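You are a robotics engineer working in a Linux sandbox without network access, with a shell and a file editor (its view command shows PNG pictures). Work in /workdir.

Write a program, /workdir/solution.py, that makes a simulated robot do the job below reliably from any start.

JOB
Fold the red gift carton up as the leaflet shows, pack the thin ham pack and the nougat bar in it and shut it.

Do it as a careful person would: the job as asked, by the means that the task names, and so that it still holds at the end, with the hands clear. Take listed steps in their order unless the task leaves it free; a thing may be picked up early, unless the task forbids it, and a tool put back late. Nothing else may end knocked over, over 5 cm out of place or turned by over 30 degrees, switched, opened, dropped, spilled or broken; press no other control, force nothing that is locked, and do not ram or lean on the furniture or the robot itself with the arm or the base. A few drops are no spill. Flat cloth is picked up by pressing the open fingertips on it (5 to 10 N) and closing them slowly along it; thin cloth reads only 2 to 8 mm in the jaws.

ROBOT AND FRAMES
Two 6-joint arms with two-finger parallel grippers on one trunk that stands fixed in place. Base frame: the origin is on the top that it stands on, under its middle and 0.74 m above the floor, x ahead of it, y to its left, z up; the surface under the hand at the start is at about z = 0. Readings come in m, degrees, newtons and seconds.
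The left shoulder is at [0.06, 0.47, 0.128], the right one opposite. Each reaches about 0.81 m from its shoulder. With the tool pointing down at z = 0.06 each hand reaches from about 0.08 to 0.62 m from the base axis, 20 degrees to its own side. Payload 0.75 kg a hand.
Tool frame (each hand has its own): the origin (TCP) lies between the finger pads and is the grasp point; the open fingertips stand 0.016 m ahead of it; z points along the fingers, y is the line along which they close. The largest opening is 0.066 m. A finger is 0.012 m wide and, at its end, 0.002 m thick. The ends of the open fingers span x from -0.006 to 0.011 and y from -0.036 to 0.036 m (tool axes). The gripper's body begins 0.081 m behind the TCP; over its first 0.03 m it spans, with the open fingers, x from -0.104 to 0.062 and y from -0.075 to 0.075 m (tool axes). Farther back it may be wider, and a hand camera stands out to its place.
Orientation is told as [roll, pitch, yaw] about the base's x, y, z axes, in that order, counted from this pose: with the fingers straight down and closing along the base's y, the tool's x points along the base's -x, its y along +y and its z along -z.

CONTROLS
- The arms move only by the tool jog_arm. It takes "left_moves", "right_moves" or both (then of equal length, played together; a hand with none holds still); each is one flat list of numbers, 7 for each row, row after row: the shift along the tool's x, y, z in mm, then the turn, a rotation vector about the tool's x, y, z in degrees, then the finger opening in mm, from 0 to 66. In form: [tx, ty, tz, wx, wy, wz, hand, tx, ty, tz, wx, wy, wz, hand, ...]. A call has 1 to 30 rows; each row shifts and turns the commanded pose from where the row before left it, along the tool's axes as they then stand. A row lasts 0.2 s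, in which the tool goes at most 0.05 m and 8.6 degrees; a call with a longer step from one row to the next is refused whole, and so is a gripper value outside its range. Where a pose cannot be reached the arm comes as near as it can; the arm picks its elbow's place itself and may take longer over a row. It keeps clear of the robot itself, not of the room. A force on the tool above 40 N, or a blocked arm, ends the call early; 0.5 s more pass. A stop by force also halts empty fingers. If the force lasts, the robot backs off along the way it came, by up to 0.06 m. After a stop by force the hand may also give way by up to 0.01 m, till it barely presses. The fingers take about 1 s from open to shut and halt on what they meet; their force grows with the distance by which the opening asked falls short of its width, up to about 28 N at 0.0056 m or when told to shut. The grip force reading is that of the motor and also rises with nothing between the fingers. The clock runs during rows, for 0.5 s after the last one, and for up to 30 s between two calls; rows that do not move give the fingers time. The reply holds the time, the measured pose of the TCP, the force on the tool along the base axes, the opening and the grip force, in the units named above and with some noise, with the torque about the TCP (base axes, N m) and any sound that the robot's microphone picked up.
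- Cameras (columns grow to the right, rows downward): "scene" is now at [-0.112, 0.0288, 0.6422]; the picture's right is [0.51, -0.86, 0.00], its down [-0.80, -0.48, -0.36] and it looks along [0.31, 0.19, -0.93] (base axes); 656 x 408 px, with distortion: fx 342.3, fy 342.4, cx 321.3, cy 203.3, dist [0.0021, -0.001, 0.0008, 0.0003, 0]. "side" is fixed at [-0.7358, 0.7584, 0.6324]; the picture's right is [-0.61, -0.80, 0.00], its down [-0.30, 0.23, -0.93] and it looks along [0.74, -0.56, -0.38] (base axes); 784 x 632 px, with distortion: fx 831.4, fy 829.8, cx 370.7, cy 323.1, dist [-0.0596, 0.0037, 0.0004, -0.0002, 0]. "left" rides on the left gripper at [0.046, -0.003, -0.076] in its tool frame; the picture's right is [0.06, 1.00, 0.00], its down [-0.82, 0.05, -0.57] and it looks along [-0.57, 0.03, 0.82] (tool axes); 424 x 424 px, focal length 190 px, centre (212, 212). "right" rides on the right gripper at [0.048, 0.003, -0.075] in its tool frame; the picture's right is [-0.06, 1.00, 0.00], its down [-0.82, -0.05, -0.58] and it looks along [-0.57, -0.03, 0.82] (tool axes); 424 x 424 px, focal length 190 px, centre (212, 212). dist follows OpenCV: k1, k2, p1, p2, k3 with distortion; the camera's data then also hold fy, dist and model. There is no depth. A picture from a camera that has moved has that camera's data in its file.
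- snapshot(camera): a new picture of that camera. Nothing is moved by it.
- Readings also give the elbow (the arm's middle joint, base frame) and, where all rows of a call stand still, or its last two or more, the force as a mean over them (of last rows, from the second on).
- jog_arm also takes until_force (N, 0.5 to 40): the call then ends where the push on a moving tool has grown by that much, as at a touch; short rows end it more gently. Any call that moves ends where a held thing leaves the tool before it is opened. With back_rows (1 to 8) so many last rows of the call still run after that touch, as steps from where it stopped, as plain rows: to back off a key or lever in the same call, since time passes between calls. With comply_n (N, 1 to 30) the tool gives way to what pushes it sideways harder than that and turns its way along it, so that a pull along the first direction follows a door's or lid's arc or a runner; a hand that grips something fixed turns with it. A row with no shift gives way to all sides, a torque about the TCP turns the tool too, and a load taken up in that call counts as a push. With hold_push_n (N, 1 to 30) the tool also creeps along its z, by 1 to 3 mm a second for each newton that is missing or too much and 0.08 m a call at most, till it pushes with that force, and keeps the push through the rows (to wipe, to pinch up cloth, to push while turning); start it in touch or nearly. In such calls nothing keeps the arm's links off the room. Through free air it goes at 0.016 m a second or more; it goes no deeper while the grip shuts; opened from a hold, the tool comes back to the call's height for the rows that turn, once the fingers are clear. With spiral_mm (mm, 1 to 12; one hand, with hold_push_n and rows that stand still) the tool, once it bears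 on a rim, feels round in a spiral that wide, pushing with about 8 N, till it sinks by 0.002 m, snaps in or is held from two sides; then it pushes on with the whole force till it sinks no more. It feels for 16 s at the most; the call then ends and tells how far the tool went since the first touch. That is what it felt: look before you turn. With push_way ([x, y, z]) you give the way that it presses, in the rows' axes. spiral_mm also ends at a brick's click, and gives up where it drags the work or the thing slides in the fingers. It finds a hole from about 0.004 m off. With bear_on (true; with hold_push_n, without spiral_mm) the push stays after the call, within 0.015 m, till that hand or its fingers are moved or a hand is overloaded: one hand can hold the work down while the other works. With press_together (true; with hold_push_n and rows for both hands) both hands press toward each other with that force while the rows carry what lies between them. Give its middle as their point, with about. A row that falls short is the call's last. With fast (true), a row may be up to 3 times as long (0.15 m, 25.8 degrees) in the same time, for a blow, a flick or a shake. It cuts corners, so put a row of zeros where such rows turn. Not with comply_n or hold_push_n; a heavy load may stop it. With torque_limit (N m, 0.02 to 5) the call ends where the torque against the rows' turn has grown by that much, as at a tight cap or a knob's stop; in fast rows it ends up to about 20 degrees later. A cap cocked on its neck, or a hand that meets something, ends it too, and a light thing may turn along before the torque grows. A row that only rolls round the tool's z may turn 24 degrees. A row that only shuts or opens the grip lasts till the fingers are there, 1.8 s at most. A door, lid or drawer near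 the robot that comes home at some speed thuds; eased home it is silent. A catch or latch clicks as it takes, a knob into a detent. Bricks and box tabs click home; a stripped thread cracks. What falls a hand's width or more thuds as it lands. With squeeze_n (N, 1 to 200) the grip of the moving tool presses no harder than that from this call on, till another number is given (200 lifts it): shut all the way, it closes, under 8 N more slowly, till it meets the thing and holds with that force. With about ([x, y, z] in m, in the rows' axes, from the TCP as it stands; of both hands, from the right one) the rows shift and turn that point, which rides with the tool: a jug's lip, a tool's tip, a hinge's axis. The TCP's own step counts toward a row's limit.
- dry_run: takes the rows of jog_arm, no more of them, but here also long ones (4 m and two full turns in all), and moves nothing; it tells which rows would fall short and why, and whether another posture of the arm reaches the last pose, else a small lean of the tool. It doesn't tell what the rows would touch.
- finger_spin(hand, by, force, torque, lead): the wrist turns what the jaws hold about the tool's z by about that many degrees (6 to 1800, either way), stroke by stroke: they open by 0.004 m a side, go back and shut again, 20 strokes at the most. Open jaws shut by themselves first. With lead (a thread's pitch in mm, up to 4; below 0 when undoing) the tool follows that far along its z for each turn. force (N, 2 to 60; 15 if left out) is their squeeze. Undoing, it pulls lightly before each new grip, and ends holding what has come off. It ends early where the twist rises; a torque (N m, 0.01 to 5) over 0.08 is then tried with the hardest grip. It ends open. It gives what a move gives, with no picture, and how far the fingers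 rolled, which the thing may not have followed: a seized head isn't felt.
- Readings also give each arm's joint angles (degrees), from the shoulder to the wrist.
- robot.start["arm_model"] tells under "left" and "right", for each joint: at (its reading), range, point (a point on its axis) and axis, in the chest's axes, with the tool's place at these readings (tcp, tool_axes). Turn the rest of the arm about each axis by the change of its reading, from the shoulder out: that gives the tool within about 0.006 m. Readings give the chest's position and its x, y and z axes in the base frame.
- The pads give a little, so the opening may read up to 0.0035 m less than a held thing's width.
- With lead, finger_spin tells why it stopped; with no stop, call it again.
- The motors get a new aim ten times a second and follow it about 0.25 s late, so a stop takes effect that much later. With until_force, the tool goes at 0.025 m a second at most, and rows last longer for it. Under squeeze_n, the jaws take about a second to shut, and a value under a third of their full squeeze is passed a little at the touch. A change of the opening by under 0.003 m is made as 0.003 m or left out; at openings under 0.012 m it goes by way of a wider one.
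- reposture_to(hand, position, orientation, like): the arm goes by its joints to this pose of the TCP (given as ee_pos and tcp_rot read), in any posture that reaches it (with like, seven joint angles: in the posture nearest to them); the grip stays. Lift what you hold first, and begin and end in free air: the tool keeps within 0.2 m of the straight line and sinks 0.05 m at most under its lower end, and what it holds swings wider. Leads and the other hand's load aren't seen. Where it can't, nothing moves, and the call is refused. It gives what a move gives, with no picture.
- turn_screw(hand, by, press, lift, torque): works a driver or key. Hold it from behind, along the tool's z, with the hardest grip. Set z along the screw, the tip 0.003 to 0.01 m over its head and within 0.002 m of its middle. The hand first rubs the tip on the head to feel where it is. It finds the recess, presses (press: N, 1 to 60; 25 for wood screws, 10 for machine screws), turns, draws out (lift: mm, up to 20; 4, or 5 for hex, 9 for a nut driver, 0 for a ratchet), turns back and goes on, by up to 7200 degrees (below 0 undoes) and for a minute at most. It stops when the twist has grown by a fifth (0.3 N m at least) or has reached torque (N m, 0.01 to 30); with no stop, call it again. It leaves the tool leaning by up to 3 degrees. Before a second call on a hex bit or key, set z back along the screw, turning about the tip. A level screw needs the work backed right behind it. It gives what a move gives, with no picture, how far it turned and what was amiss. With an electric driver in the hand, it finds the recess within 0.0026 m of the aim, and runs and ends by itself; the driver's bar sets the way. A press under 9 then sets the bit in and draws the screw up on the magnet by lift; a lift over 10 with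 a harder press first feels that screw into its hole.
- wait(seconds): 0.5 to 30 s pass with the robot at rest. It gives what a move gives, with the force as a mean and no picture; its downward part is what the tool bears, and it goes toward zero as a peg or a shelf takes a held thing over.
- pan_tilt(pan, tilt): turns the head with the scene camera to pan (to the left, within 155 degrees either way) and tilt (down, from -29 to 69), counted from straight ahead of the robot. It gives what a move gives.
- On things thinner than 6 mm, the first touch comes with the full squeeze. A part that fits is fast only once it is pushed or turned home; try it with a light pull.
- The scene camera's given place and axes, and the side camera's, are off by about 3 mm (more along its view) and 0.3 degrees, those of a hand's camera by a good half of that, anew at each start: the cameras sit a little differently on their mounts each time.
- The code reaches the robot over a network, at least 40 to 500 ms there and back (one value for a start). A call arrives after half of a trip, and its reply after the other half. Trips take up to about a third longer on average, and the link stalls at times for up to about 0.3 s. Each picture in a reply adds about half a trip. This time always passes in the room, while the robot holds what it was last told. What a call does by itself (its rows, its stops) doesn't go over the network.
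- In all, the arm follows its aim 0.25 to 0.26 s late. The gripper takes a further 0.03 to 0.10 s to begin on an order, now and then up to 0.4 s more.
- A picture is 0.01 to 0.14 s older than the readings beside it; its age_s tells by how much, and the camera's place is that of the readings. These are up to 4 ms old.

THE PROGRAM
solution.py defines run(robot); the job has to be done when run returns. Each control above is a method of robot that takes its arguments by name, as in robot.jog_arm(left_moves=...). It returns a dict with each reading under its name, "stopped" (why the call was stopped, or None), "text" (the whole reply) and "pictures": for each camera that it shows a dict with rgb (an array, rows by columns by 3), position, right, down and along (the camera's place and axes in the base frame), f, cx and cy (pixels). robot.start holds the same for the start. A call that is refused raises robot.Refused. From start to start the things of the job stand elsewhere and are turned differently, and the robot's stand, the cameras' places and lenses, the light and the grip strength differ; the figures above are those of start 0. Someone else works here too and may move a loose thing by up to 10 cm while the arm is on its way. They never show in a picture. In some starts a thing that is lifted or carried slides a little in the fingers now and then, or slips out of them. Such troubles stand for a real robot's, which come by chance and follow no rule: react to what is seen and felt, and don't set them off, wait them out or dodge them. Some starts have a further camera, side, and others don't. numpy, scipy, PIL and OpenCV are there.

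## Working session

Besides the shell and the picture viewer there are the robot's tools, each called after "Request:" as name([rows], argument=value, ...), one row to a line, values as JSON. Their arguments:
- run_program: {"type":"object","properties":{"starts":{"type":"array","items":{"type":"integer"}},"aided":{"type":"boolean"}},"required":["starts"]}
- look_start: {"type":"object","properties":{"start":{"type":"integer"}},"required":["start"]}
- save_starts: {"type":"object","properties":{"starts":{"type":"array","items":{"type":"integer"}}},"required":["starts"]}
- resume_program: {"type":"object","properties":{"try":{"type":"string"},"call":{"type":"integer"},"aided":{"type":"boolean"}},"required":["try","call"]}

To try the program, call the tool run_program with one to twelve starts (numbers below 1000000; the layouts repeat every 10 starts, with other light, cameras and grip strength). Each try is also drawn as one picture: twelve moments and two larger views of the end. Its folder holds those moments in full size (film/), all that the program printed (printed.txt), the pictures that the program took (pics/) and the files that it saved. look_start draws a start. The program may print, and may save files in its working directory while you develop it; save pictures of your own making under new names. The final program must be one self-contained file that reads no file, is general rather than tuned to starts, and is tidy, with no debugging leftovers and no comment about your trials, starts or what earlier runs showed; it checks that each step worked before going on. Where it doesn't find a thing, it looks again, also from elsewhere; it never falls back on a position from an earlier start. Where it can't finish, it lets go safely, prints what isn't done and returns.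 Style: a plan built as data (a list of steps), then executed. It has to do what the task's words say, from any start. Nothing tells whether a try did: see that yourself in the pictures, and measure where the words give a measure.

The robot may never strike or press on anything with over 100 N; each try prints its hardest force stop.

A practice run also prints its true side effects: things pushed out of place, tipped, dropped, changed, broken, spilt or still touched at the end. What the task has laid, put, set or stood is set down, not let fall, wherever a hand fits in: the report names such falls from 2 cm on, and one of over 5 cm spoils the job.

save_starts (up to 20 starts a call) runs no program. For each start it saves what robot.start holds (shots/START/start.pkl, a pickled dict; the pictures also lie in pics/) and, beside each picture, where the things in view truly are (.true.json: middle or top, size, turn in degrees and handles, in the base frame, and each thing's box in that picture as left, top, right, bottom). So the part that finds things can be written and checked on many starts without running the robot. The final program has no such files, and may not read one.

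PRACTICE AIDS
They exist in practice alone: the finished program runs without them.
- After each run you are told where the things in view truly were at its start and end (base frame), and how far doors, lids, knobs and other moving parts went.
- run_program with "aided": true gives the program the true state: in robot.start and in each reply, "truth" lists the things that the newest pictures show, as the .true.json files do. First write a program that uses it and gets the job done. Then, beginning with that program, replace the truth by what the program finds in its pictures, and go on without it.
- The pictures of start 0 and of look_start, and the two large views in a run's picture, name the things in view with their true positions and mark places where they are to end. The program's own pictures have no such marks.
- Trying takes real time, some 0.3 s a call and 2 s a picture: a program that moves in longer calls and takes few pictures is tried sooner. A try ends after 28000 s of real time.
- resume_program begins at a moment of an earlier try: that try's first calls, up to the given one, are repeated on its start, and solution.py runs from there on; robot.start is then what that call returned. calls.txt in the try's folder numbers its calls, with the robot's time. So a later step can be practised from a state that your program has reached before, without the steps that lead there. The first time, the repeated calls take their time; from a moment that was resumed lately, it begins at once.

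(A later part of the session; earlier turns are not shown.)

Request:
run_program(starts=[32,69,63,40,41,44,45,46,47,48,52,55], aided=true)

```text
start 32: the program ran to its end; ended at 1146 s after 444 calls; force stops 0; side effects: none; picture: runs/060_start32/film.png
truly, at the start (base frame, m): red gift carton middle [0.17, 0.224, 0.002], turned -43.0 degrees; thin ham pack middle [0.202, 0.451, 0.009], turned 166.0 degrees; red gift carton inside top [0.173, 0.227, 0.003], turned -43.0 degrees; nougat bar middle [0.043, -0.119, 0.008], turned -24.0 degrees; barrel lid middle [0.31, -0.405, 0.014], turned -90.0 degrees; sealing ring middle [0.31, -0.49, 0.005], turned -90.0 degrees; nozzle holder middle [0.312, -0.572, 0.016], turned -80.0 degrees; round nozzle middle [0.215, -0.437, 0.029], turned -90.0 degrees; star nozzle middle [0.215, -0.502, 0.029], turned -90.0 degrees; nozzle block middle [0.215, -0.532, 0.027], turned -90.0 degrees; flat nozzle middle [0.215, -0.567, 0.029], turned -90.0 degrees; red gift carton tuck flap middle [0.309, 0.372, 0.002], turned to -0.0 degrees (shut 90.0, open 0.0); red gift carton left lid wing middle [0.197, 0.388, 0.002], turned to 0.0 degrees (shut 90.0, open 0.0); red gift carton lid middle [0.265, 0.325, 0.002], turned to -0.0 degrees (shut 90.0, open 0.0); red gift carton back wall middle [0.218, 0.275, 0.002], turned to -0.0 degrees (shut 90.0, open 0.0); red gift carton left back ear middle [0.143, 0.343, 0.002], turned to 0.0 degrees (shut 90.0, open 0.0)
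truly, at the end (base frame, m): red gift carton middle [0.307, -0.013, 0.002], turned -88.0 degrees; thin ham pack middle [0.31, -0.021, 0.012], turned 91.0 degrees; red gift carton inside top [0.311, -0.013, 0.003], turned -88.0 degrees; nougat bar middle [0.309, -0.014, 0.028], turned -87.0 degrees; barrel lid middle [0.31, -0.405, 0.014], turned -90.0 degrees; round nozzle middle [0.215, -0.437, 0.029], turned -90.0 degrees; sealing ring middle [0.31, -0.49, 0.005], turned -90.0 degrees; star nozzle middle [0.215, -0.502, 0.029], turned -90.0 degrees; nozzle block middle [0.215, -0.532, 0.027], turned -90.0 degrees; red gift carton right wall top middle [0.309, -0.096, 0.054], turned to 93.7 degrees (shut 90.0, open 0.0); nozzle holder middle [0.312, -0.572, 0.016], turned -80.0 degrees; flat nozzle middle [0.215, -0.567, 0.029], turned -90.0 degrees; red gift carton right outer wall middle [0.31, -0.099, 0.028], turned to 89.5 degrees (shut 90.0, open 0.0); red gift carton right back ear middle [0.334, -0.095, 0.026], turned to 89.3 degrees (shut 90.0, open 0.0); red gift carton right front ear middle [0.284, -0.096, 0.027], turned to 89.3 degrees (shut 90.0, open 0.0); red gift carton right inner wall middle [0.309, -0.092, 0.028], turned to 85.6 degrees (shut 90.0, open 0.0)
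truly, parts that move: red gift carton tuck flap turns from 90 (shut) to 0 (open) degrees: -0 at the start, -5.2 to 116.8 on the way, 88 at the end; red gift carton left lid wing turns from 90 (shut) to 0 (open) degrees: 0 at the start, -0.2 to 162.5 on the way, 95 at the end; red gift carton lid turns from 90 (shut) to 0 (open) degrees: -0 at the start, -72.6 to 91.5 on the way, 91.5 at the end; red gift carton back wall turns from 90 (shut) to 0 (open) degrees: -0 at the start, -0.1 to 91.5 on the way, 91.4 at the end; red gift carton left back ear turns from 90 (shut) to 0 (open) degrees: 0 at the start, -4.5 to 155.6 on the way, 89.3 at the end; red gift carton right lid wing turns from 90 (shut) to 0 (open) degrees: 0 at the start, 0 to 159.3 on the way, 93.1 at the end; red gift carton right back ear turns from 90 (shut) to 0 (open) degrees: 0 at the start, -1.1 to 156.8 on the way, 89.3 at the end; red gift carton right outer wall turns from 90 (shut) to 0 (open) degrees: -0 at the start, -0 to 90.5 on the way, 89.5 at the end

start 69: the program ran to its end; ended at 1174 s after 457 calls; force stops 0; side effects: none; picture: runs/060_start69/film.png
truly, at the start (base frame, m): red gift carton middle [0.306, 0.181, 0.002], turned 121.0 degrees; thin ham pack middle [0.32, 0.498, 0.009], turned 95.0 degrees; red gift carton inside top [0.302, 0.179, 0.003], turned 121.0 degrees; nougat bar middle [0.31, -0.115, 0.008], turned -114.0 degrees; sealing ring middle [0.31, -0.49, 0.005], turned -90.0 degrees; barrel lid middle [0.31, -0.405, 0.014], turned -90.0 degrees; nozzle holder middle [0.312, -0.572, 0.016], turned -80.0 degrees; star nozzle middle [0.215, -0.502, 0.029], turned -90.0 degrees; round nozzle middle [0.215, -0.437, 0.029],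 turned -90.0 degrees; nozzle block middle [0.215, -0.532, 0.027], turned -90.0 degrees; flat nozzle middle [0.215, -0.567, 0.029], turned -90.0 degrees; red gift carton right front ear middle [0.313, 0.302, 0.002], turned to -0.0 degrees (shut 90.0, open 0.0); red gift carton right inner wall middle [0.218, 0.328, 0.002], turned to -0.0 degrees (shut 90.0, open 0.0); red gift carton right wall top middle [0.233, 0.303, 0.002], turned to -0.0 degrees (shut 90.0, open 0.0); red gift carton right outer wall middle [0.248, 0.277, 0.002], turned to -0.0 degrees (shut 90.0, open 0.0); red gift carton front wall middle [0.366, 0.216, 0.002], turned to 0.0 degrees (shut 90.0, open 0.0)
truly, at the end (base frame, m): red gift carton middle [0.312, -0.011, 0.002], turned -89.0 degrees; thin ham pack middle [0.313, -0.005, 0.012], turned -91.0 degrees; red gift carton inside top [0.316, -0.011, 0.003], turned -89.0 degrees; nougat bar middle [0.315, -0.026, 0.028], turned -90.0 degrees; barrel lid middle [0.31, -0.405, 0.014], turned -90.0 degrees; round nozzle middle [0.215, -0.437, 0.029], turned -90.0 degrees; sealing ring middle [0.31, -0.49, 0.005], turned -90.0 degrees; star nozzle middle [0.215, -0.502, 0.029], turned -90.0 degrees; red gift carton right wall top middle [0.314, -0.093, 0.054], turned to 93.7 degrees (shut 90.0, open 0.0); red gift carton right lid wing middle [0.312, -0.086, 0.065], turned to 88.6 degrees (shut 90.0, open 0.0); nozzle block middle [0.215, -0.532, 0.027], turned -90.0 degrees; red gift carton right outer wall middle [0.314, -0.097, 0.028], turned to 89.5 degrees (shut 90.0, open 0.0); nozzle holder middle [0.312, -0.572, 0.016], turned -80.0 degrees; red gift carton right back ear middle [0.338, -0.093, 0.026], turned to 89.3 degrees (shut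 90.0, open 0.0); red gift carton right front ear middle [0.289, -0.094, 0.026], turned to 89.3 degrees (shut 90.0, open 0.0); red gift carton right inner wall middle [0.314, -0.089, 0.028], turned to 85.5 degrees (shut 90.0, open 0.0)
truly, parts that move: red gift carton right front ear turns from 90 (shut) to 0 (open) degrees: -0 at the start, -22.9 to 156.1 on the way, 89.3 at the end; red gift carton right inner wall turns from 90 (shut) to 0 (open) degrees: -0 at the start, -0 to 109.3 on the way, 85.5 at the end; red gift carton right wall top turns from 90 (shut) to 0 (open) degrees: -0 at the start, -0.1 to 95.1 on the way, 93.7 at the end; red gift carton right outer wall turns from 90 (shut) to 0 (open) degrees: -0 at the start, -0 to 90.5 on the way, 89.5 at the end; red gift carton front wall turns from 90 (shut) to 0 (open) degrees: 0 at the start, 0 to 144.4 on the way, 90.9 at the end; red gift carton right back ear turns from 90 (shut) to 0 (open) degrees: 0 at the start, -1.1 to 156.1 on the way, 89.3 at the end; red gift carton back wall turns from 90 (shut) to 0 (open) degrees: -0 at the start, -0.1 to 91.5 on the way, 91.2 at the end; red gift carton right lid wing turns from 90 (shut) to 0 (open) degrees: 0 at the start, 0 to 159.5 on the way, 88.6 at the end

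start 63: the program ran to its end; ended at 1203 s after 426 calls; force stops 0; side effects: none; picture: runs/060_start63/film.png
truly, at the start (base frame, m): red gift carton middle [0.29, 0.275, 0.002], turned -149.0 degrees; thin ham pack middle [0.205, 0.503, 0.009], turned -162.0 degrees; red gift carton inside top [0.292, 0.271, 0.003], turned -149.0 degrees; nougat bar middle [0.098, -0.103, 0.008], turned 176.0 degrees; red gift carton right lid wing middle [0.282, 0.108, 0.002], turned to 0.0 degrees (shut 90.0, open 0.0); red gift carton tuck flap middle [0.395, 0.101, 0.002], turned to -0.0 degrees (shut 90.0, open 0.0); red gift carton right back ear middle [0.239, 0.164, 0.002], turned to 0.0 degrees (shut 90.0, open 0.0); red gift carton lid middle [0.362, 0.156, 0.002], turned to -0.0 degrees (shut 90.0, open 0.0); red gift carton left front ear middle [0.341, 0.385, 0.002], turned to -0.0 degrees (shut 90.0, open 0.0); red gift carton left wall top middle [0.411, 0.349, 0.002], turned to -0.0 degrees (shut 90.0, open 0.0); red gift carton left outer wall middle [0.386, 0.333, 0.002], turned to -0.0 degrees (shut 90.0, open 0.0); red gift carton left inner wall middle [0.436, 0.364, 0.002], turned to -0.0 degrees (shut 90.0, open 0.0); red gift carton back wall middle [0.326, 0.215, 0.002], turned to -0.0 degrees (shut 90.0, open 0.0); red gift carton front wall middle [0.254, 0.334, 0.002], turned to 0.0 degrees (shut 90.0, open 0.0); red gift carton right wall top middle [0.168, 0.201, 0.002], turned to -0.0 degrees (shut 90.0, open 0.0); red gift carton right inner wall middle [0.143, 0.186, 0.002], turned to -0.0 degrees (shut 90.0, open 0.0)
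truly, at the end (base frame, m): red gift carton middle [0.312, -0.012, 0.002], turned -87.0 degrees; thin ham pack middle [0.317, -0.017, 0.012], turned 93.0 degrees; red gift carton inside top [0.316, -0.012, 0.003], turned -87.0 degrees; nougat bar middle [0.314, -0.013, 0.028], turned 93.0 degrees; barrel lid middle [0.31, -0.405, 0.014], turned -90.0 degrees; round nozzle middle [0.215, -0.438, 0.029], turned -90.0 degrees; sealing ring middle [0.31, -0.49, 0.005], turned -90.0 degrees; star nozzle middle [0.215, -0.503, 0.029], turned -90.0 degrees; nozzle block middle [0.215, -0.533, 0.027], turned -90.0 degrees; red gift carton right wall top middle [0.317, -0.095, 0.054], turned to 93.2 degrees (shut 90.0, open 0.0); nozzle holder middle [0.312, -0.572, 0.016], turned -80.0 degrees; flat nozzle middle [0.215, -0.568, 0.029], turned -90.0 degrees; red gift carton right outer wall middle [0.317, -0.098, 0.028], turned to 89.5 degrees (shut 90.0, open 0.0); red gift carton right front ear middle [0.291, -0.096, 0.027], turned to 89.3 degrees (shut 90.0, open 0.0); red gift carton right back ear middle [0.341, -0.093, 0.026], turned to 89.3 degrees (shut 90.0, open 0.0); red gift carton right inner wall middle [0.317, -0.091, 0.028], turned to 86.0 degrees (shut 90.0, open 0.0)
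truly, parts that move: red gift carton right lid wing turns from 90 (shut) to 0 (open) degrees: 0 at the start, -0.1 to 159.1 on the way, 91.3 at the end; red gift carton tuck flap turns from 90 (shut) to 0 (open) degrees: -0 at the start, -3.2 to 104.3 on the way, 88 at the end; red gift carton right back ear turns from 90 (shut) to 0 (open) degrees: 0 at the start, -1.1 to 153 on the way, 89.3 at the end; red gift carton lid turns from 90 (shut) to 0 (open) degrees: -0 at the start, -71.1 to 91.5 on the way, 91.5 at the end; red gift carton left front ear turns from 90 (shut) to 0 (open) degrees: -0 at the start, -21.2 to 159 on the way, 89.3 at the end; red gift carton left wall top turns from 90 (shut) to 0 (open) degrees: -0 at the start, -0.3 to 98.9 on the way, 93.7 at the end; red gift carton left outer wall turns from 90 (shut) to 0 (open) degrees: -0 at the start, -0.1 to 90.5 on the way, 89.5 at the end; red gift carton left inner wall turns from 90 (shut) to 0 (open) degrees: -0 at the start, -0 to 109.4 on the way, 85.5 at the end

start 40: the program ran to its end; ended at 1145 s after 422 calls; force stops 0; side effects: none; picture: runs/060_start40/film.png
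truly, at the start (base frame, m): red gift carton middle [0.316, 0.006, 0.002], turned -80.0 degrees; thin ham pack middle [0.217, 0.285, 0.009], turned -9.0 degrees; red gift carton inside top [0.32, 0.006, 0.003], turned -80.0 degrees; nougat bar middle [0.104, -0.055, 0.008], turned 67.0 degrees; red gift carton right outer wall middle [0.336, -0.105, 0.002], turned to -0.0 degrees (shut 90.0, open 0.0); red gift carton right wall top middle [0.341, -0.135, 0.002], turned to -0.0 degrees (shut 90.0, open 0.0); red gift carton right back ear middle [0.401, -0.082, 0.002], turned to 0.0 degrees (shut 90.0, open 0.0); red gift carton right front ear middle [0.267, -0.106, 0.002], turned to -0.0 degrees (shut 90.0, open 0.0); red gift carton right inner wall middle [0.346, -0.163, 0.002], turned to -0.0 degrees (shut 90.0, open 0.0); red gift carton left inner wall middle [0.286, 0.174, 0.002], turned to -0.0 degrees (shut 90.0, open 0.0); red gift carton left wall top middle [0.291, 0.146, 0.002], turned to -0.0 degrees (shut 90.0, open 0.0); red gift carton back wall middle [0.385, 0.018, 0.002], turned to -0.0 degrees (shut 90.0, open 0.0); red gift carton left back ear middle [0.365, 0.117, 0.002], turned to 0.0 degrees (shut 90.0, open 0.0); red gift carton front wall middle [0.247, -0.007, 0.002], turned to 0.0 degrees (shut 90.0, open 0.0); red gift carton left outer wall middle [0.296, 0.116, 0.002], turned to -0.0 degrees (shut 90.0, open 0.0); red gift carton left lid wing middle [0.435, 0.122, 0.002], turned to 0.0 degrees (shut 90.0, open 0.0)
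truly, at the end (base frame, m): red gift carton middle [0.306, -0.016, 0.002], turned -91.0 degrees; thin ham pack middle [0.309, -0.009, 0.012], turned -92.0 degrees; red gift carton inside top [0.31, -0.016, 0.003], turned -91.0 degrees; nougat bar middle [0.308, -0.014, 0.028], turned 89.0 degrees; barrel lid middle [0.31, -0.455, 0.014], turned -90.0 degrees; round nozzle middle [0.215, -0.488, 0.029], turned -90.0 degrees; sealing ring middle [0.31, -0.54, 0.005], turned -90.0 degrees; red gift carton right wall top middle [0.305, -0.098, 0.054], turned to 93.1 degrees (shut 90.0, open 0.0); star nozzle middle [0.215, -0.553, 0.029], turned -90.0 degrees; red gift carton right outer wall middle [0.305, -0.102, 0.028], turned to 89.5 degrees (shut 90.0, open 0.0); red gift carton right back ear middle [0.329, -0.098, 0.026], turned to 89.3 degrees (shut 90.0, open 0.0); red gift carton right inner wall middle [0.305, -0.094, 0.028], turned to 86.1 degrees (shut 90.0, open 0.0); red gift carton right front ear middle [0.279, -0.098, 0.027], turned to 89.3 degrees (shut 90.0, open 0.0); red gift carton right lid wing middle [0.306, -0.089, 0.034], turned to 93.9 degrees (shut 90.0, open 0.0); red gift carton left wall top middle [0.307, 0.067, 0.054], turned to 93.7 degrees (shut 90.0, open 0.0); nozzle block middle [0.215, -0.583, 0.027], turned -90.0 degrees
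truly, parts that move: red gift carton right outer wall turns from 90 (shut) to 0 (open) degrees: -0 at the start, -0 to 90.5 on the way, 89.5 at the end; red gift carton right wall top turns from 90 (shut) to 0 (open) degrees: -0 at the start, -0 to 95.3 on the way, 93.1 at the end; red gift carton right back ear turns from 90 (shut) to 0 (open) degrees: 0 at the start, -1.1 to 156.1 on the way, 89.3 at the end; red gift carton right front ear turns from 90 (shut) to 0 (open) degrees: -0 at the start, -18.8 to 155.8 on the way, 89.3 at the end; red gift carton right inner wall turns from 90 (shut) to 0 (open) degrees: -0 at the start, -0 to 109.2 on the way, 86.1 at the end; red gift carton left inner wall turns from 90 (shut) to 0 (open) degrees: -0 at the start, -0 to 108.6 on the way, 85.5 at the end; red gift carton left wall top turns from 90 (shut) to 0 (open) degrees: -0 at the start, -0 to 99 on the way, 93.7 at the end; red gift carton back wall turns from 90 (shut) to 0 (open) degrees: -0 at the start, -0 to 91.5 on the way, 91.4 at the end

start 41: the program ran to its end; ended at 1145 s after 439 calls; force stops 0; side effects: none; picture: runs/060_start41/film.png
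truly, at the start (base frame, m): red gift carton middle [0.255, 0.159, 0.002], turned -147.0 degrees; thin ham pack middle [0.17, 0.354, 0.009], turned -167.0 degrees; red gift carton inside top [0.257, 0.156, 0.003], turned -147.0 degrees; nougat bar middle [0.089, -0.177, 0.008], turned 37.0 degrees; barrel lid middle [0.31, -0.405, 0.014], turned -90.0 degrees; sealing ring middle [0.31, -0.49, 0.005], turned -90.0 degrees; nozzle holder middle [0.312, -0.572, 0.016], turned -80.0 degrees; round nozzle middle [0.215, -0.437, 0.029], turned -90.0 degrees; star nozzle middle [0.215, -0.502, 0.029], turned -90.0 degrees; nozzle block middle [0.215, -0.532, 0.027], turned -90.0 degrees; flat nozzle middle [0.215, -0.567, 0.029], turned -90.0 degrees; red gift carton left front ear middle [0.301, 0.271, 0.002], turned to -0.0 degrees (shut 90.0, open 0.0); red gift carton left wall top middle [0.374, 0.237, 0.002], turned to -0.0 degrees (shut 90.0, open 0.0); red gift carton left inner wall middle [0.398, 0.253, 0.002], turned to -0.0 degrees (shut 90.0, open 0.0); red gift carton left outer wall middle [0.349, 0.221, 0.002], turned to -0.0 degrees (shut 90.0, open 0.0); red gift carton front wall middle [0.216, 0.217, 0.002], turned to 0.0 degrees (shut 90.0, open 0.0)
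truly, at the end (base frame, m): red gift carton middle [0.306, -0.019, 0.002], turned -84.0 degrees; thin ham pack middle [0.308, -0.012, 0.012], turned -85.0 degrees; red gift carton inside top [0.31, -0.019, 0.003], turned -84.0 degrees; nougat bar middle [0.308, -0.017, 0.028], turned 96.0 degrees; barrel lid middle [0.31, -0.405, 0.014], turned -90.0 degrees; round nozzle middle [0.215, -0.437, 0.029], turned -90.0 degrees; sealing ring middle [0.31, -0.49, 0.005], turned -90.0 degrees; star nozzle middle [0.215, -0.502, 0.029], turned -90.0 degrees; nozzle block middle [0.215, -0.532, 0.027], turned -90.0 degrees; red gift carton right wall top middle [0.314, -0.101, 0.054], turned to 93.9 degrees (shut 90.0, open 0.0); nozzle holder middle [0.312, -0.572, 0.016], turned -80.0 degrees; red gift carton right outer wall middle [0.315, -0.105, 0.028], turned to 89.5 degrees (shut 90.0, open 0.0); flat nozzle middle [0.215, -0.567, 0.029], turned -90.0 degrees; red gift carton right front ear middle [0.289, -0.104, 0.027], turned to 89.3 degrees (shut 90.0, open 0.0); red gift carton right inner wall middle [0.314, -0.097, 0.028], turned to 85.3 degrees (shut 90.0, open 0.0); red gift carton right lid wing middle [0.315, -0.093, 0.034], turned to 90.6 degrees (shut 90.0, open 0.0)
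truly, parts that move: red gift carton left front ear turns from 90 (shut) to 0 (open) degrees: -0 at the start, -20.6 to 156 on the way, 89.3 at the end; red gift carton left wall top turns from 90 (shut) to 0 (open) degrees: -0 at the start, -0.2 to 99.2 on the way, 93.8 at the end; red gift carton left inner wall turns from 90 (shut) to 0 (open) degrees: -0 at the start, -0 to 110.4 on the way, 85.4 at the end; red gift carton left outer wall turns from 90 (shut) to 0 (open) degrees: -0 at the start, -0.1 to 90.5 on the way, 89.5 at the end; red gift carton front wall turns from 90 (shut) to 0 (open) degrees: 0 at the start, 0 to 143.6 on the way, 89 at the end; red gift carton left back ear turns from 90 (shut) to 0 (open) degrees: 0 at the start, -4.6 to 155.9 on the way, 89.3 at the end; red gift carton right front ear turns from 90 (shut) to 0 (open) degrees: -0 at the start, -20.6 to 154.3 on the way, 89.3 at the end; red gift carton back wall turns from 90 (shut) to 0 (open) degrees: -0 at the start, -0 to 91.5 on the way, 91.4 at the end

start 44: the program ran to its end; ended at 1058 s after 384 calls; force stops 0; side effects: none; picture: runs/060_start44/film.png
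truly, at the start (base frame, m): red gift carton middle [0.231, 0.181, 0.002], turned 82.0 degrees; thin ham pack middle [0.265, 0.525, 0.009], turned -87.0 degrees; red gift carton inside top [0.227, 0.181, 0.003], turned 82.0 degrees; nougat bar middle [0.285, -0.136, 0.008], turned -24.0 degrees; sealing ring middle [0.31, -0.49, 0.005], turned -90.0 degrees; barrel lid middle [0.31, -0.405, 0.014], turned -90.0 degrees; nozzle holder middle [0.312, -0.572, 0.016], turned -80.0 degrees; round nozzle middle [0.215, -0.437, 0.029], turned -90.0 degrees; star nozzle middle [0.215, -0.502, 0.029], turned -90.0 degrees; nozzle block middle [0.215, -0.532, 0.027], turned -90.0 degrees; flat nozzle middle [0.215, -0.567, 0.029], turned -90.0 degrees; red gift carton right inner wall middle [0.254, 0.351, 0.002], turned to -0.0 degrees (shut 90.0, open 0.0); red gift carton right wall top middle [0.25, 0.322, 0.002], turned to -0.0 degrees (shut 90.0, open 0.0); red gift carton right front ear middle [0.312, 0.272, 0.002], turned to -0.0 degrees (shut 90.0, open 0.0); red gift carton right outer wall middle [0.246, 0.292, 0.002], turned to -0.0 degrees (shut 90.0, open 0.0); red gift carton right back ear middle [0.177, 0.29, 0.002], turned to 0.0 degrees (shut 90.0, open 0.0)
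truly, at the end (base frame, m): red gift carton middle [0.307, -0.014, 0.002], turned -86.0 degrees; thin ham pack middle [0.265, 0.525, 0.009], turned -87.0 degrees; red gift carton inside top [0.311, -0.013, 0.003], turned -86.0 degrees; nougat bar middle [0.083, -0.254, 0.008], turned 90.0 degrees; barrel lid middle [0.31, -0.405, 0.014], turned -90.0 degrees; round nozzle middle [0.215, -0.437, 0.029], turned -90.0 degrees; sealing ring middle [0.31, -0.49, 0.005], turned -90.0 degrees; star nozzle middle [0.215, -0.502, 0.029], turned -90.0 degrees; red gift carton right wall top middle [0.316, -0.132, 0.047], turned to 33.8 degrees (shut 90.0, open 0.0); red gift carton left inner wall middle [0.295, 0.157, 0.003], turned to -0.0 degrees (shut 90.0, open 0.0); red gift carton right lid wing middle [0.378, -0.102, 0.094], turned to -0.0 degrees (shut 90.0, open 0.0); red gift carton right inner wall middle [0.314, -0.109, 0.06], turned to 71.6 degrees (shut 90.0, open 0.0); red gift carton left lid wing middle [0.364, 0.084, 0.094], turned to -0.0 degrees (shut 90.0, open 0.0); red gift carton left wall top middle [0.297, 0.128, 0.002], turned to 0.7 degrees (shut 90.0, open 0.0); nozzle block middle [0.215, -0.532, 0.027], turned -90.0 degrees; red gift carton right outer wall middle [0.315, -0.116, 0.022], turned to 51.6 degrees (shut 90.0, open 0.0)
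truly, parts that move: red gift carton right inner wall turns from 90 (shut) to 0 (open) degrees: -0 at the start, -0 to 127.4 on the way, 71.6 at the end; red gift carton right wall top turns from 90 (shut) to 0 (open) degrees: -0 at the start, -0.1 to 61.1 on the way, 33.8 at the end; red gift carton right front ear turns from 90 (shut) to 0 (open) degrees: -0 at the start, -22.8 to 158.8 on the way, 90.8 at the end; red gift carton right outer wall turns from 90 (shut) to 0 (open) degrees: -0 at the start, -0.1 to 90.7 on the way, 51.6 at the end; red gift carton right back ear turns from 90 (shut) to 0 (open) degrees: 0 at the start, -1.1 to 159.8 on the way, 91.1 at the end; red gift carton front wall turns from 90 (shut) to 0 (open) degrees: 0 at the start, 0 to 144.3 on the way, 85.2 at the end; red gift carton right lid wing turns from 90 (shut) to 0 (open) degrees: 0 at the start, -0.1 to 0.2 on the way, -0 at the end; red gift carton back wall turns from 90 (shut) to 0 (open) degrees: -0 at the start, -0.1 to 85.8 on the way, 74.2 at the end
NOT DONE close the right end

start 45: the program ran to its end; ended at 946 s after 372 calls; force stops 0; side effects: none; picture: runs/060_start45/film.png
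truly, at the start (base frame, m): red gift carton middle [0.352, 0.146, 0.002], turned -37.0 degrees; thin ham pack middle [0.128, 0.218, 0.009], turned 68.0 degrees; red gift carton inside top [0.355, 0.149, 0.003], turned -37.0 degrees; nougat bar middle [0.291, -0.198, 0.008], turned 113.0 degrees; red gift carton right front ear middle [0.391, 0.03, 0.002], turned to -0.0 degrees (shut 90.0, open 0.0); red gift carton front wall middle [0.31, 0.09, 0.002], turned to 0.0 degrees (shut 90.0, open 0.0); red gift carton right outer wall middle [0.442, 0.077, 0.002], turned to -0.0 degrees (shut 90.0, open 0.0); red gift carton right wall top middle [0.465, 0.059, 0.002], turned to -0.0 degrees (shut 90.0, open 0.0); red gift carton right inner wall middle [0.488, 0.041, 0.002], turned to -0.0 degrees (shut 90.0, open 0.0); red gift carton right back ear middle [0.474, 0.138, 0.002], turned to 0.0 degrees (shut 90.0, open 0.0); red gift carton left front ear middle [0.231, 0.153, 0.002], turned to -0.0 degrees (shut 90.0, open 0.0); red gift carton left outer wall middle [0.263, 0.214, 0.002], turned to -0.0 degrees (shut 90.0, open 0.0); red gift carton left wall top middle [0.24, 0.232, 0.002], turned to -0.0 degrees (shut 90.0, open 0.0); red gift carton left inner wall middle [0.216, 0.25, 0.002], turned to -0.0 degrees (shut 90.0, open 0.0); red gift carton left back ear middle [0.314, 0.261, 0.002], turned to 0.0 degrees (shut 90.0, open 0.0); red gift carton back wall middle [0.395, 0.201, 0.002], turned to -0.0 degrees (shut 90.0, open 0.0)
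truly, at the end (base frame, m): red gift carton middle [0.315, -0.01, 0.002], turned -84.0 degrees; thin ham pack middle [0.086, 0.249, 0.009], turned 90.0 degrees; red gift carton inside top [0.319, -0.009, 0.003], turned -84.0 degrees; nougat bar middle [0.093, -0.254, 0.008], turned 91.0 degrees; barrel lid middle [0.31, -0.505, 0.014], turned -90.0 degrees; red gift carton right wall top middle [0.328, -0.128, 0.047], turned to 35.1 degrees (shut 90.0, open 0.0); red gift carton left inner wall middle [0.297, 0.161, 0.003], turned to 0.0 degrees (shut 90.0, open 0.0); red gift carton right lid wing middle [0.389, -0.096, 0.093], turned to -0.0 degrees (shut 90.0, open 0.0); red gift carton right inner wall middle [0.325, -0.104, 0.06], turned to 71.4 degrees (shut 90.0, open 0.0); red gift carton left lid wing middle [0.37, 0.09, 0.093], turned to -0.0 degrees (shut 90.0, open 0.0); round nozzle middle [0.215, -0.538, 0.029], turned -90.0 degrees; red gift carton right outer wall middle [0.326, -0.112, 0.023], turned to 51.9 degrees (shut 90.0, open 0.0); red gift carton left wall top middle [0.3, 0.132, 0.002], turned to 0.3 degrees (shut 90.0, open 0.0); red gift carton right front ear middle [0.297, -0.094, 0.028], turned to 92.0 degrees (shut 90.0, open 0.0); red gift carton right back ear middle [0.357, -0.089, 0.031], turned to 87.3 degrees (shut 90.0, open 0.0); red gift carton left back ear middle [0.355, 0.096, 0.025], turned to -0.8 degrees (shut 90.0, open 0.0)
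truly, parts that move: red gift carton right front ear turns from 90 (shut) to 0 (open) degrees: -0 at the start, -27.2 to 161.3 on the way, 92 at the end; red gift carton front wall turns from 90 (shut) to 0 (open) degrees: 0 at the start, 0 to 145.9 on the way, 85.3 at the end; red gift carton right outer wall turns from 90 (shut) to 0 (open) degrees: -0 at the start, -0 to 90.6 on the way, 51.9 at the end; red gift carton right wall top turns from 90 (shut) to 0 (open) degrees: -0 at the start, -0.1 to 62.1 on the way, 35.1 at the end; red gift carton right inner wall turns from 90 (shut) to 0 (open) degrees: -0 at the start, -0 to 123.1 on the way, 71.4 at the end; red gift carton right back ear turns from 90 (shut) to 0 (open) degrees: 0 at the start, -1.2 to 152.9 on the way, 87.3 at the end; red gift carton left front ear turns from 90 (shut) to 0 (open) degrees: -0 at the start, -27.2 to -0 on the way, -11.7 at the end; red gift carton left outer wall turns from 90 (shut) to 0 (open) degrees: -0 at the start, -0.2 to 3.2 on the way, 0.7 at the end
NOT DONE close the right end

start 46: the program ran to its end; ended at 1102 s after 450 calls; force stops 0; side effects: none; picture: runs/060_start46/film.png
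truly, at the start (base frame, m): red gift carton middle [0.283, 0.251, 0.002], turned -109.0 degrees; thin ham pack middle [0.203, 0.546, 0.009], turned -33.0 degrees; red gift carton inside top [0.287, 0.249, 0.003], turned -109.0 degrees; nougat bar middle [0.314, -0.084, 0.008], turned -78.0 degrees; nozzle holder middle [0.312, -0.522, 0.016], turned -80.0 degrees; sealing ring middle [0.31, -0.44, 0.005], turned -90.0 degrees; barrel lid middle [0.31, -0.355, 0.014], turned -90.0 degrees; star nozzle middle [0.215, -0.452, 0.029], turned -90.0 degrees; flat nozzle middle [0.215, -0.517, 0.029], turned -90.0 degrees; red gift carton left outer wall middle [0.319, 0.357, 0.002], turned to -0.0 degrees (shut 90.0, open 0.0); red gift carton left wall top middle [0.329, 0.385, 0.002], turned to -0.0 degrees (shut 90.0, open 0.0); nozzle block middle [0.215, -0.482, 0.027], turned -90.0 degrees; red gift carton left front ear middle [0.251, 0.368, 0.002], turned to -0.0 degrees (shut 90.0, open 0.0); round nozzle middle [0.215, -0.387, 0.029], turned -90.0 degrees; red gift carton left inner wall middle [0.339, 0.413, 0.002], turned to -0.0 degrees (shut 90.0, open 0.0); red gift carton left back ear middle [0.38, 0.324, 0.002], turned to 0.0 degrees (shut 90.0, open 0.0)
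truly, at the end (base frame, m): red gift carton middle [0.235, -0.026, 0.002], turned -97.0 degrees; thin ham pack middle [0.239, -0.024, 0.012], turned -98.0 degrees; red gift carton inside top [0.239, -0.026, 0.003], turned -97.0 degrees; nougat bar middle [0.236, -0.027, 0.028], turned -99.0 degrees; barrel lid middle [0.31, -0.355, 0.014], turned -90.0 degrees; round nozzle middle [0.215, -0.387, 0.029], turned -90.0 degrees; sealing ring middle [0.31, -0.44, 0.005], turned -90.0 degrees; star nozzle middle [0.215, -0.452, 0.029], turned -90.0 degrees; nozzle block middle [0.215, -0.482, 0.027], turned -90.0 degrees; red gift carton right lid wing middle [0.254, -0.108, 0.097], turned to 75.3 degrees (shut 90.0, open 0.0); nozzle holder middle [0.312, -0.522, 0.016], turned -80.0 degrees; flat nozzle middle [0.215, -0.517, 0.029], turned -90.0 degrees; red gift carton right wall top middle [0.226, -0.108, 0.054], turned to 93.3 degrees (shut 90.0, open 0.0); red gift carton right back ear middle [0.251, -0.111, 0.026], turned to 89.3 degrees (shut 90.0, open 0.0); red gift carton right outer wall middle [0.225, -0.111, 0.028], turned to 89.5 degrees (shut 90.0, open 0.0); red gift carton right inner wall middle [0.226, -0.104, 0.028], turned to 85.9 degrees (shut 90.0, open 0.0)
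truly, parts that move: red gift carton left outer wall turns from 90 (shut) to 0 (open) degrees: -0 at the start, -0.2 to 90.5 on the way, 89.5 at the end; red gift carton left wall top turns from 90 (shut) to 0 (open) degrees: -0 at the start, -0 to 98.8 on the way, 94.9 at the end; red gift carton left front ear turns from 90 (shut) to 0 (open) degrees: -0 at the start, -20.7 to 160.3 on the way, 89.3 at the end; red gift carton left inner wall turns from 90 (shut) to 0 (open) degrees: -0 at the start, -0 to 109.8 on the way, 84.3 at the end; red gift carton left back ear turns from 90 (shut) to 0 (open) degrees: 0 at the start, -4.4 to 158.6 on the way, 89.3 at the end; red gift carton front wall turns from 90 (shut) to 0 (open) degrees: 0 at the start, 0 to 143.6 on the way, 89.5 at the end; red gift carton back wall turns from 90 (shut) to 0 (open) degrees: -0 at the start, -0 to 91.5 on the way, 89.9 at the end; red gift carton left lid wing turns from 90 (shut) to 0 (open) degrees: 0 at the start, -0.1 to 163.6 on the way, 92.2 at the end

start 47: the program ran to its end; ended at 1118 s after 447 calls; force stops 0; side effects: none; picture: runs/060_start47/film.png
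truly, at the start (base frame, m): red gift carton middle [0.333, 0.192, 0.002], turned -67.0 degrees; thin ham pack middle [0.123, 0.2, 0.009], turned -159.0 degrees; red gift carton inside top [0.336, 0.194, 0.003], turned -67.0 degrees; nougat bar middle [0.215, -0.08, 0.008], turned 19.0 degrees; red gift carton right front ear middle [0.31, 0.072, 0.002], turned to -0.0 degrees (shut 90.0, open 0.0); red gift carton right wall top middle [0.389, 0.061, 0.002], turned to -0.0 degrees (shut 90.0, open 0.0); red gift carton right inner wall middle [0.4, 0.035, 0.002], turned to -0.0 degrees (shut 90.0, open 0.0); red gift carton right outer wall middle [0.377, 0.089, 0.002], turned to -0.0 degrees (shut 90.0, open 0.0); red gift carton front wall middle [0.269, 0.165, 0.002], turned to 0.0 degrees (shut 90.0, open 0.0); red gift carton right back ear middle [0.435, 0.126, 0.002], turned to 0.0 degrees (shut 90.0, open 0.0); red gift carton back wall middle [0.397, 0.22, 0.002], turned to -0.0 degrees (shut 90.0, open 0.0); red gift carton left front ear middle [0.23, 0.258, 0.002], turned to -0.0 degrees (shut 90.0, open 0.0); red gift carton right lid wing middle [0.496, 0.161, 0.002], turned to 0.0 degrees (shut 90.0, open 0.0); red gift carton left lid wing middle [0.423, 0.332, 0.002], turned to 0.0 degrees (shut 90.0, open 0.0); red gift carton left back ear middle [0.355, 0.312, 0.002], turned to 0.0 degrees (shut 90.0, open 0.0); red gift carton left inner wall middle [0.265, 0.35, 0.002], turned to -0.0 degrees (shut 90.0, open 0.0)
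truly, at the end (base frame, m): red gift carton middle [0.307, -0.011, 0.002], turned -89.0 degrees; thin ham pack middle [0.31, -0.007, 0.012], turned -89.0 degrees; red gift carton inside top [0.311, -0.011, 0.003], turned -89.0 degrees; nougat bar middle [0.308, -0.01, 0.028], turned 91.0 degrees; barrel lid middle [0.31, -0.405, 0.014], turned -90.0 degrees; round nozzle middle [0.215, -0.437, 0.029], turned -90.0 degrees; sealing ring middle [0.31, -0.49, 0.005], turned -90.0 degrees; star nozzle middle [0.215, -0.502, 0.029], turned -90.0 degrees; red gift carton right wall top middle [0.309, -0.094, 0.054], turned to 93.8 degrees (shut 90.0, open 0.0); nozzle block middle [0.215, -0.532, 0.027], turned -90.0 degrees; red gift carton right outer wall middle [0.309, -0.097, 0.028], turned to 89.5 degrees (shut 90.0, open 0.0); nozzle holder middle [0.312, -0.572, 0.016], turned -80.0 degrees; red gift carton right back ear middle [0.333, -0.093, 0.026], turned to 89.3 degrees (shut 90.0, open 0.0); red gift carton right front ear middle [0.283, -0.094, 0.027], turned to 89.3 degrees (shut 90.0, open 0.0); red gift carton right inner wall middle [0.309, -0.09, 0.028], turned to 85.4 degrees (shut 90.0, open 0.0); red gift carton right lid wing middle [0.31, -0.085, 0.034], turned to 92.7 degrees (shut 90.0, open 0.0)
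truly, parts that move: red gift carton right front ear turns from 90 (shut) to 0 (open) degrees: -0 at the start, -22.1 to 158.3 on the way, 89.3 at the end; red gift carton right wall top turns from 90 (shut) to 0 (open) degrees: -0 at the start, -0.1 to 95.4 on the way, 93.8 at the end; red gift carton right inner wall turns from 90 (shut) to 0 (open) degrees: -0 at the start, -0 to 109.7 on the way, 85.4 at the end; red gift carton right outer wall turns from 90 (shut) to 0 (open) degrees: -0 at the start, -0 to 90.7 on the way, 89.5 at the end; red gift carton front wall turns from 90 (shut) to 0 (open) degrees: 0 at the start, 0 to 144.1 on the way, 89 at the end; red gift carton right back ear turns from 90 (shut) to 0 (open) degrees: 0 at the start, -1.1 to 157.3 on the way, 89.3 at the end; red gift carton back wall turns from 90 (shut) to 0 (open) degrees: -0 at the start, -0 to 91.5 on the way, 91.4 at the end; red gift carton left front ear turns from 90 (shut) to 0 (open) degrees: -0 at the start, -22.1 to 156.7 on the way, 89.3 at the end

start 48: the program ran to its end; ended at 1246 s after 447 calls; force stops 0; side effects: none; picture: runs/060_start48/film.png
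truly, at the start (base frame, m): red gift carton middle [0.207, 0.173, 0.002], turned -80.0 degrees; thin ham pack middle [0.275, 0.417, 0.009], turned -148.0 degrees; red gift carton inside top [0.211, 0.174, 0.003], turned -80.0 degrees; nougat bar middle [0.198, -0.099, 0.008], turned 151.0 degrees; red gift carton right inner wall middle [0.238, 0.004, 0.002], turned to -0.0 degrees (shut 90.0, open 0.0); red gift carton right wall top middle [0.233, 0.033, 0.002], turned to -0.0 degrees (shut 90.0, open 0.0); red gift carton right back ear middle [0.293, 0.086, 0.002], turned to 0.0 degrees (shut 90.0, open 0.0); red gift carton right outer wall middle [0.228, 0.062, 0.002], turned to -0.0 degrees (shut 90.0, open 0.0); red gift carton right lid wing middle [0.36, 0.106, 0.002], turned to 0.0 degrees (shut 90.0, open 0.0); red gift carton right front ear middle [0.158, 0.062, 0.002], turned to -0.0 degrees (shut 90.0, open 0.0); red gift carton back wall middle [0.276, 0.186, 0.002], turned to -0.0 degrees (shut 90.0, open 0.0); red gift carton left lid wing middle [0.327, 0.289, 0.002], turned to 0.0 degrees (shut 90.0, open 0.0); red gift carton lid middle [0.344, 0.198, 0.002], turned to -0.0 degrees (shut 90.0, open 0.0); red gift carton left back ear middle [0.257, 0.284, 0.002], turned to 0.0 degrees (shut 90.0, open 0.0); red gift carton front wall middle [0.139, 0.161, 0.002], turned to 0.0 degrees (shut 90.0, open 0.0); red gift carton tuck flap middle [0.407, 0.209, 0.002], turned to -0.0 degrees (shut 90.0, open 0.0)
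truly, at the end (base frame, m): red gift carton middle [0.304, -0.009, 0.002], turned -89.0 degrees; thin ham pack middle [0.307, -0.014, 0.012], turned 90.0 degrees; red gift carton inside top [0.308, -0.009, 0.003], turned -89.0 degrees; nougat bar middle [0.308, -0.01, 0.028], turned 91.0 degrees; barrel lid middle [0.31, -0.505, 0.014], turned -90.0 degrees; round nozzle middle [0.215, -0.538, 0.029], turned -90.0 degrees; red gift carton right wall top middle [0.305, -0.091, 0.054], turned to 93.8 degrees (shut 90.0, open 0.0); red gift carton right outer wall middle [0.305, -0.095, 0.028], turned to 89.5 degrees (shut 90.0, open 0.0); red gift carton left wall top middle [0.302, 0.074, 0.054], turned to 94.9 degrees (shut 90.0, open 0.0); red gift carton right back ear middle [0.329, -0.091, 0.026], turned to 89.3 degrees (shut 90.0, open 0.0); red gift carton right front ear middle [0.279, -0.092, 0.027], turned to 89.3 degrees (shut 90.0, open 0.0); red gift carton right inner wall middle [0.305, -0.088, 0.028], turned to 85.4 degrees (shut 90.0, open 0.0); red gift carton right lid wing middle [0.306, -0.081, 0.034], turned to 95.0 degrees (shut 90.0, open 0.0); red gift carton left outer wall middle [0.302, 0.077, 0.028], turned to 89.5 degrees (shut 90.0, open 0.0); sealing ring middle [0.31, -0.59, 0.005], turned -90.0 degrees; red gift carton left front ear middle [0.277, 0.074, 0.027], turned to 89.3 degrees (shut 90.0, open 0.0)
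truly, parts that move: red gift carton right inner wall turns from 90 (shut) to 0 (open) degrees: -0 at the start, -0 to 109.3 on the way, 85.4 at the end; red gift carton right wall top turns from 90 (shut) to 0 (open) degrees: -0 at the start, -0 to 95.4 on the way, 93.8 at the end; red gift carton right back ear turns from 90 (shut) to 0 (open) degrees: 0 at the start, -1.1 to 152.5 on the way, 89.3 at the end; red gift carton right outer wall turns from 90 (shut) to 0 (open) degrees: -0 at the start, -0 to 90.5 on the way, 89.5 at the end; red gift carton right lid wing turns from 90 (shut) to 0 (open) degrees: 0 at the start, 0 to 162.3 on the way, 95 at the end; red gift carton right front ear turns from 90 (shut) to 0 (open) degrees: -0 at the start, -21 to 161.1 on the way, 89.3 at the end; red gift carton back wall turns from 90 (shut) to 0 (open) degrees: -0 at the start, -0 to 91.5 on the way, 91.4 at the end; red gift carton left lid wing turns from 90 (shut) to 0 (open) degrees: 0 at the start, 0 to 162.5 on the way, 94.4 at the end

start 52: the program ran to its end; ended at 1083 s after 430 calls; force stops 0; side effects: none; picture: runs/060_start52/film.png
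truly, at the start (base frame, m): red gift carton middle [0.17, 0.224, 0.002], turned -43.0 degrees; thin ham pack middle [0.202, 0.451, 0.009], turned 166.0 degrees; red gift carton inside top [0.173, 0.227, 0.003], turned -43.0 degrees; nougat bar middle [0.043, -0.119, 0.008], turned -24.0 degrees; red gift carton right inner wall middle [0.295, 0.106, 0.002], turned to -0.0 degrees (shut 90.0, open 0.0); red gift carton right wall top middle [0.274, 0.126, 0.002], turned to -0.0 degrees (shut 90.0, open 0.0); red gift carton right front ear middle [0.197, 0.105, 0.002], turned to -0.0 degrees (shut 90.0, open 0.0); red gift carton right outer wall middle [0.252, 0.147, 0.002], turned to -0.0 degrees (shut 90.0, open 0.0); red gift carton right back ear middle [0.29, 0.204, 0.002], turned to 0.0 degrees (shut 90.0, open 0.0); red gift carton front wall middle [0.122, 0.173, 0.002], turned to 0.0 degrees (shut 90.0, open 0.0); red gift carton tuck flap middle [0.309, 0.372, 0.002], turned to -0.0 degrees (shut 90.0, open 0.0); red gift carton left lid wing middle [0.197, 0.388, 0.002], turned to 0.0 degrees (shut 90.0, open 0.0); red gift carton lid middle [0.265, 0.325, 0.002], turned to -0.0 degrees (shut 90.0, open 0.0); red gift carton right lid wing middle [0.333, 0.26, 0.002], turned to 0.0 degrees (shut 90.0, open 0.0); red gift carton back wall middle [0.218, 0.275, 0.002], turned to -0.0 degrees (shut 90.0, open 0.0); red gift carton left back ear middle [0.144, 0.343, 0.002], turned to 0.0 degrees (shut 90.0, open 0.0)
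truly, at the end (base frame, m): red gift carton middle [0.308, -0.006, 0.002], turned -85.0 degrees; thin ham pack middle [0.31, -0.013, 0.012], turned 94.0 degrees; nougat bar middle [0.312, -0.008, 0.028], turned -85.0 degrees; barrel lid middle [0.31, -0.405, 0.014], turned -90.0 degrees; round nozzle middle [0.215, -0.438, 0.029], turned -90.0 degrees; sealing ring middle [0.31, -0.49, 0.005], turned -90.0 degrees; star nozzle middle [0.215, -0.503, 0.029], turned -90.0 degrees; nozzle block middle [0.215, -0.533, 0.027], turned -90.0 degrees; nozzle holder middle [0.312, -0.572, 0.016], turned -80.0 degrees; red gift carton right wall top middle [0.314, -0.089, 0.054], turned to 93.1 degrees (shut 90.0, open 0.0); flat nozzle middle [0.215, -0.568, 0.029], turned -90.0 degrees; red gift carton left wall top middle [0.301, 0.076, 0.054], turned to 93.8 degrees (shut 90.0, open 0.0); red gift carton right outer wall middle [0.315, -0.092, 0.028], turned to 89.5 degrees (shut 90.0, open 0.0); red gift carton right front ear middle [0.289, -0.091, 0.027], turned to 89.3 degrees (shut 90.0, open 0.0); red gift carton right inner wall middle [0.314, -0.085, 0.028], turned to 86.1 degrees (shut 90.0, open 0.0); red gift carton right back ear middle [0.339, -0.087, 0.026], turned to 89.3 degrees (shut 90.0, open 0.0)
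truly, parts that move: red gift carton right inner wall turns from 90 (shut) to 0 (open) degrees: -0 at the start, -0 to 109.8 on the way, 86.1 at the end; red gift carton right wall top turns from 90 (shut) to 0 (open) degrees: -0 at the start, -0.1 to 94.7 on the way, 93.1 at the end; red gift carton right front ear turns from 90 (shut) to 0 (open) degrees: -0 at the start, -21.9 to 158.4 on the way, 89.3 at the end; red gift carton right outer wall turns from 90 (shut) to 0 (open) degrees: -0 at the start, -0 to 90.6 on the way, 89.5 at the end; red gift carton right back ear turns from 90 (shut) to 0 (open) degrees: 0 at the start, -1.1 to 156.4 on the way, 89.3 at the end; red gift carton front wall turns from 90 (shut) to 0 (open) degrees: 0 at the start, 0 to 144 on the way, 89 at the end; red gift carton tuck flap turns from 90 (shut) to 0 (open) degrees: -0 at the start, -4.2 to 117.2 on the way, 88 at the end; red gift carton left lid wing turns from 90 (shut) to 0 (open) degrees: 0 at the start, 0 to 163.6 on the way, 92.9 at the end

start 55: the program ran to its end; ended at 1164 s after 458 calls; force stops 0; side effects: none; picture: runs/060_start55/film.png
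truly, at the start (base frame, m): red gift carton middle [0.352, 0.146, 0.002], turned -37.0 degrees; thin ham pack middle [0.128, 0.218, 0.009], turned 68.0 degrees; red gift carton inside top [0.355, 0.149, 0.003], turned -37.0 degrees; nougat bar middle [0.291, -0.198, 0.008], turned 113.0 degrees; red gift carton right front ear middle [0.391, 0.03, 0.002], turned to -0.0 degrees (shut 90.0, open 0.0); red gift carton front wall middle [0.31, 0.09, 0.002], turned to 0.0 degrees (shut 90.0, open 0.0); red gift carton right outer wall middle [0.442, 0.077, 0.002], turned to -0.0 degrees (shut 90.0, open 0.0); red gift carton right wall top middle [0.465, 0.059, 0.002], turned to -0.0 degrees (shut 90.0, open 0.0); red gift carton right inner wall middle [0.488, 0.041, 0.002], turned to -0.0 degrees (shut 90.0, open 0.0); red gift carton left back ear middle [0.314, 0.261, 0.002], turned to 0.0 degrees (shut 90.0, open 0.0); red gift carton left lid wing middle [0.363, 0.312, 0.002], turned to 0.0 degrees (shut 90.0, open 0.0); red gift carton left outer wall middle [0.263, 0.214, 0.002], turned to -0.0 degrees (shut 90.0, open 0.0); red gift carton left wall top middle [0.24, 0.232, 0.002], turned to -0.0 degrees (shut 90.0, open 0.0); red gift carton left inner wall middle [0.216, 0.25, 0.002], turned to -0.0 degrees (shut 90.0, open 0.0); red gift carton right back ear middle [0.474, 0.138, 0.002], turned to 0.0 degrees (shut 90.0, open 0.0); red gift carton back wall middle [0.395, 0.201, 0.002], turned to -0.0 degrees (shut 90.0, open 0.0)
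truly, at the end (base frame, m): red gift carton middle [0.277, -0.011, 0.002], turned -113.0 degrees; thin ham pack middle [0.279, -0.028, 0.012], turned 67.0 degrees; red gift carton inside top [0.281, -0.012, 0.003], turned -113.0 degrees; nougat bar middle [0.283, -0.023, 0.028], turned 66.0 degrees; barrel lid middle [0.31, -0.505, 0.014], turned -90.0 degrees; round nozzle middle [0.215, -0.538, 0.029], turned -90.0 degrees; red gift carton right wall top middle [0.245, -0.087, 0.054], turned to 93.2 degrees (shut 90.0, open 0.0); red gift carton right lid wing middle [0.246, -0.078, 0.065], turned to 91.4 degrees (shut 90.0, open 0.0); red gift carton right back ear middle [0.267, -0.096, 0.026], turned to 89.3 degrees (shut 90.0, open 0.0); red gift carton right outer wall middle [0.243, -0.09, 0.028], turned to 89.5 degrees (shut 90.0, open 0.0); red gift carton left wall top middle [0.309, 0.065, 0.054], turned to 95.0 degrees (shut 90.0, open 0.0); red gift carton right inner wall middle [0.246, -0.083, 0.028], turned to 86.0 degrees (shut 90.0, open 0.0); red gift carton left lid wing middle [0.304, 0.058, 0.065], turned to 92.7 degrees (shut 90.0, open 0.0); red gift carton left front ear middle [0.287, 0.075, 0.026], turned to 89.3 degrees (shut 90.0, open 0.0); sealing ring middle [0.31, -0.59, 0.005], turned -90.0 degrees; red gift carton left outer wall middle [0.311, 0.068, 0.028], turned to 89.5 degrees (shut 90.0, open 0.0)
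truly, parts that move: red gift carton right front ear turns from 90 (shut) to 0 (open) degrees: -0 at the start, -27.6 to 156 on the way, 89.3 at the end; red gift carton front wall turns from 90 (shut) to 0 (open) degrees: 0 at the start, 0 to 146.1 on the way, 90.8 at the end; red gift carton right outer wall turns from 90 (shut) to 0 (open) degrees: -0 at the start, -0.1 to 90.5 on the way, 89.5 at the end; red gift carton right wall top turns from 90 (shut) to 0 (open) degrees: -0 at the start, -0.1 to 94.8 on the way, 93.2 at the end; red gift carton right inner wall turns from 90 (shut) to 0 (open) degrees: -0 at the start, -0 to 109.7 on the way, 86 at the end; red gift carton left back ear turns from 90 (shut) to 0 (open) degrees: 0 at the start, -4.2 to 162.9 on the way, 89.3 at the end; red gift carton left lid wing turns from 90 (shut) to 0 (open) degrees: 0 at the start, -0.1 to 160.7 on the way, 92.7 at the end; red gift carton left outer wall turns from 90 (shut) to 0 (open) degrees: -0 at the start, -0.2 to 90.5 on the way, 89.5 at the end
```

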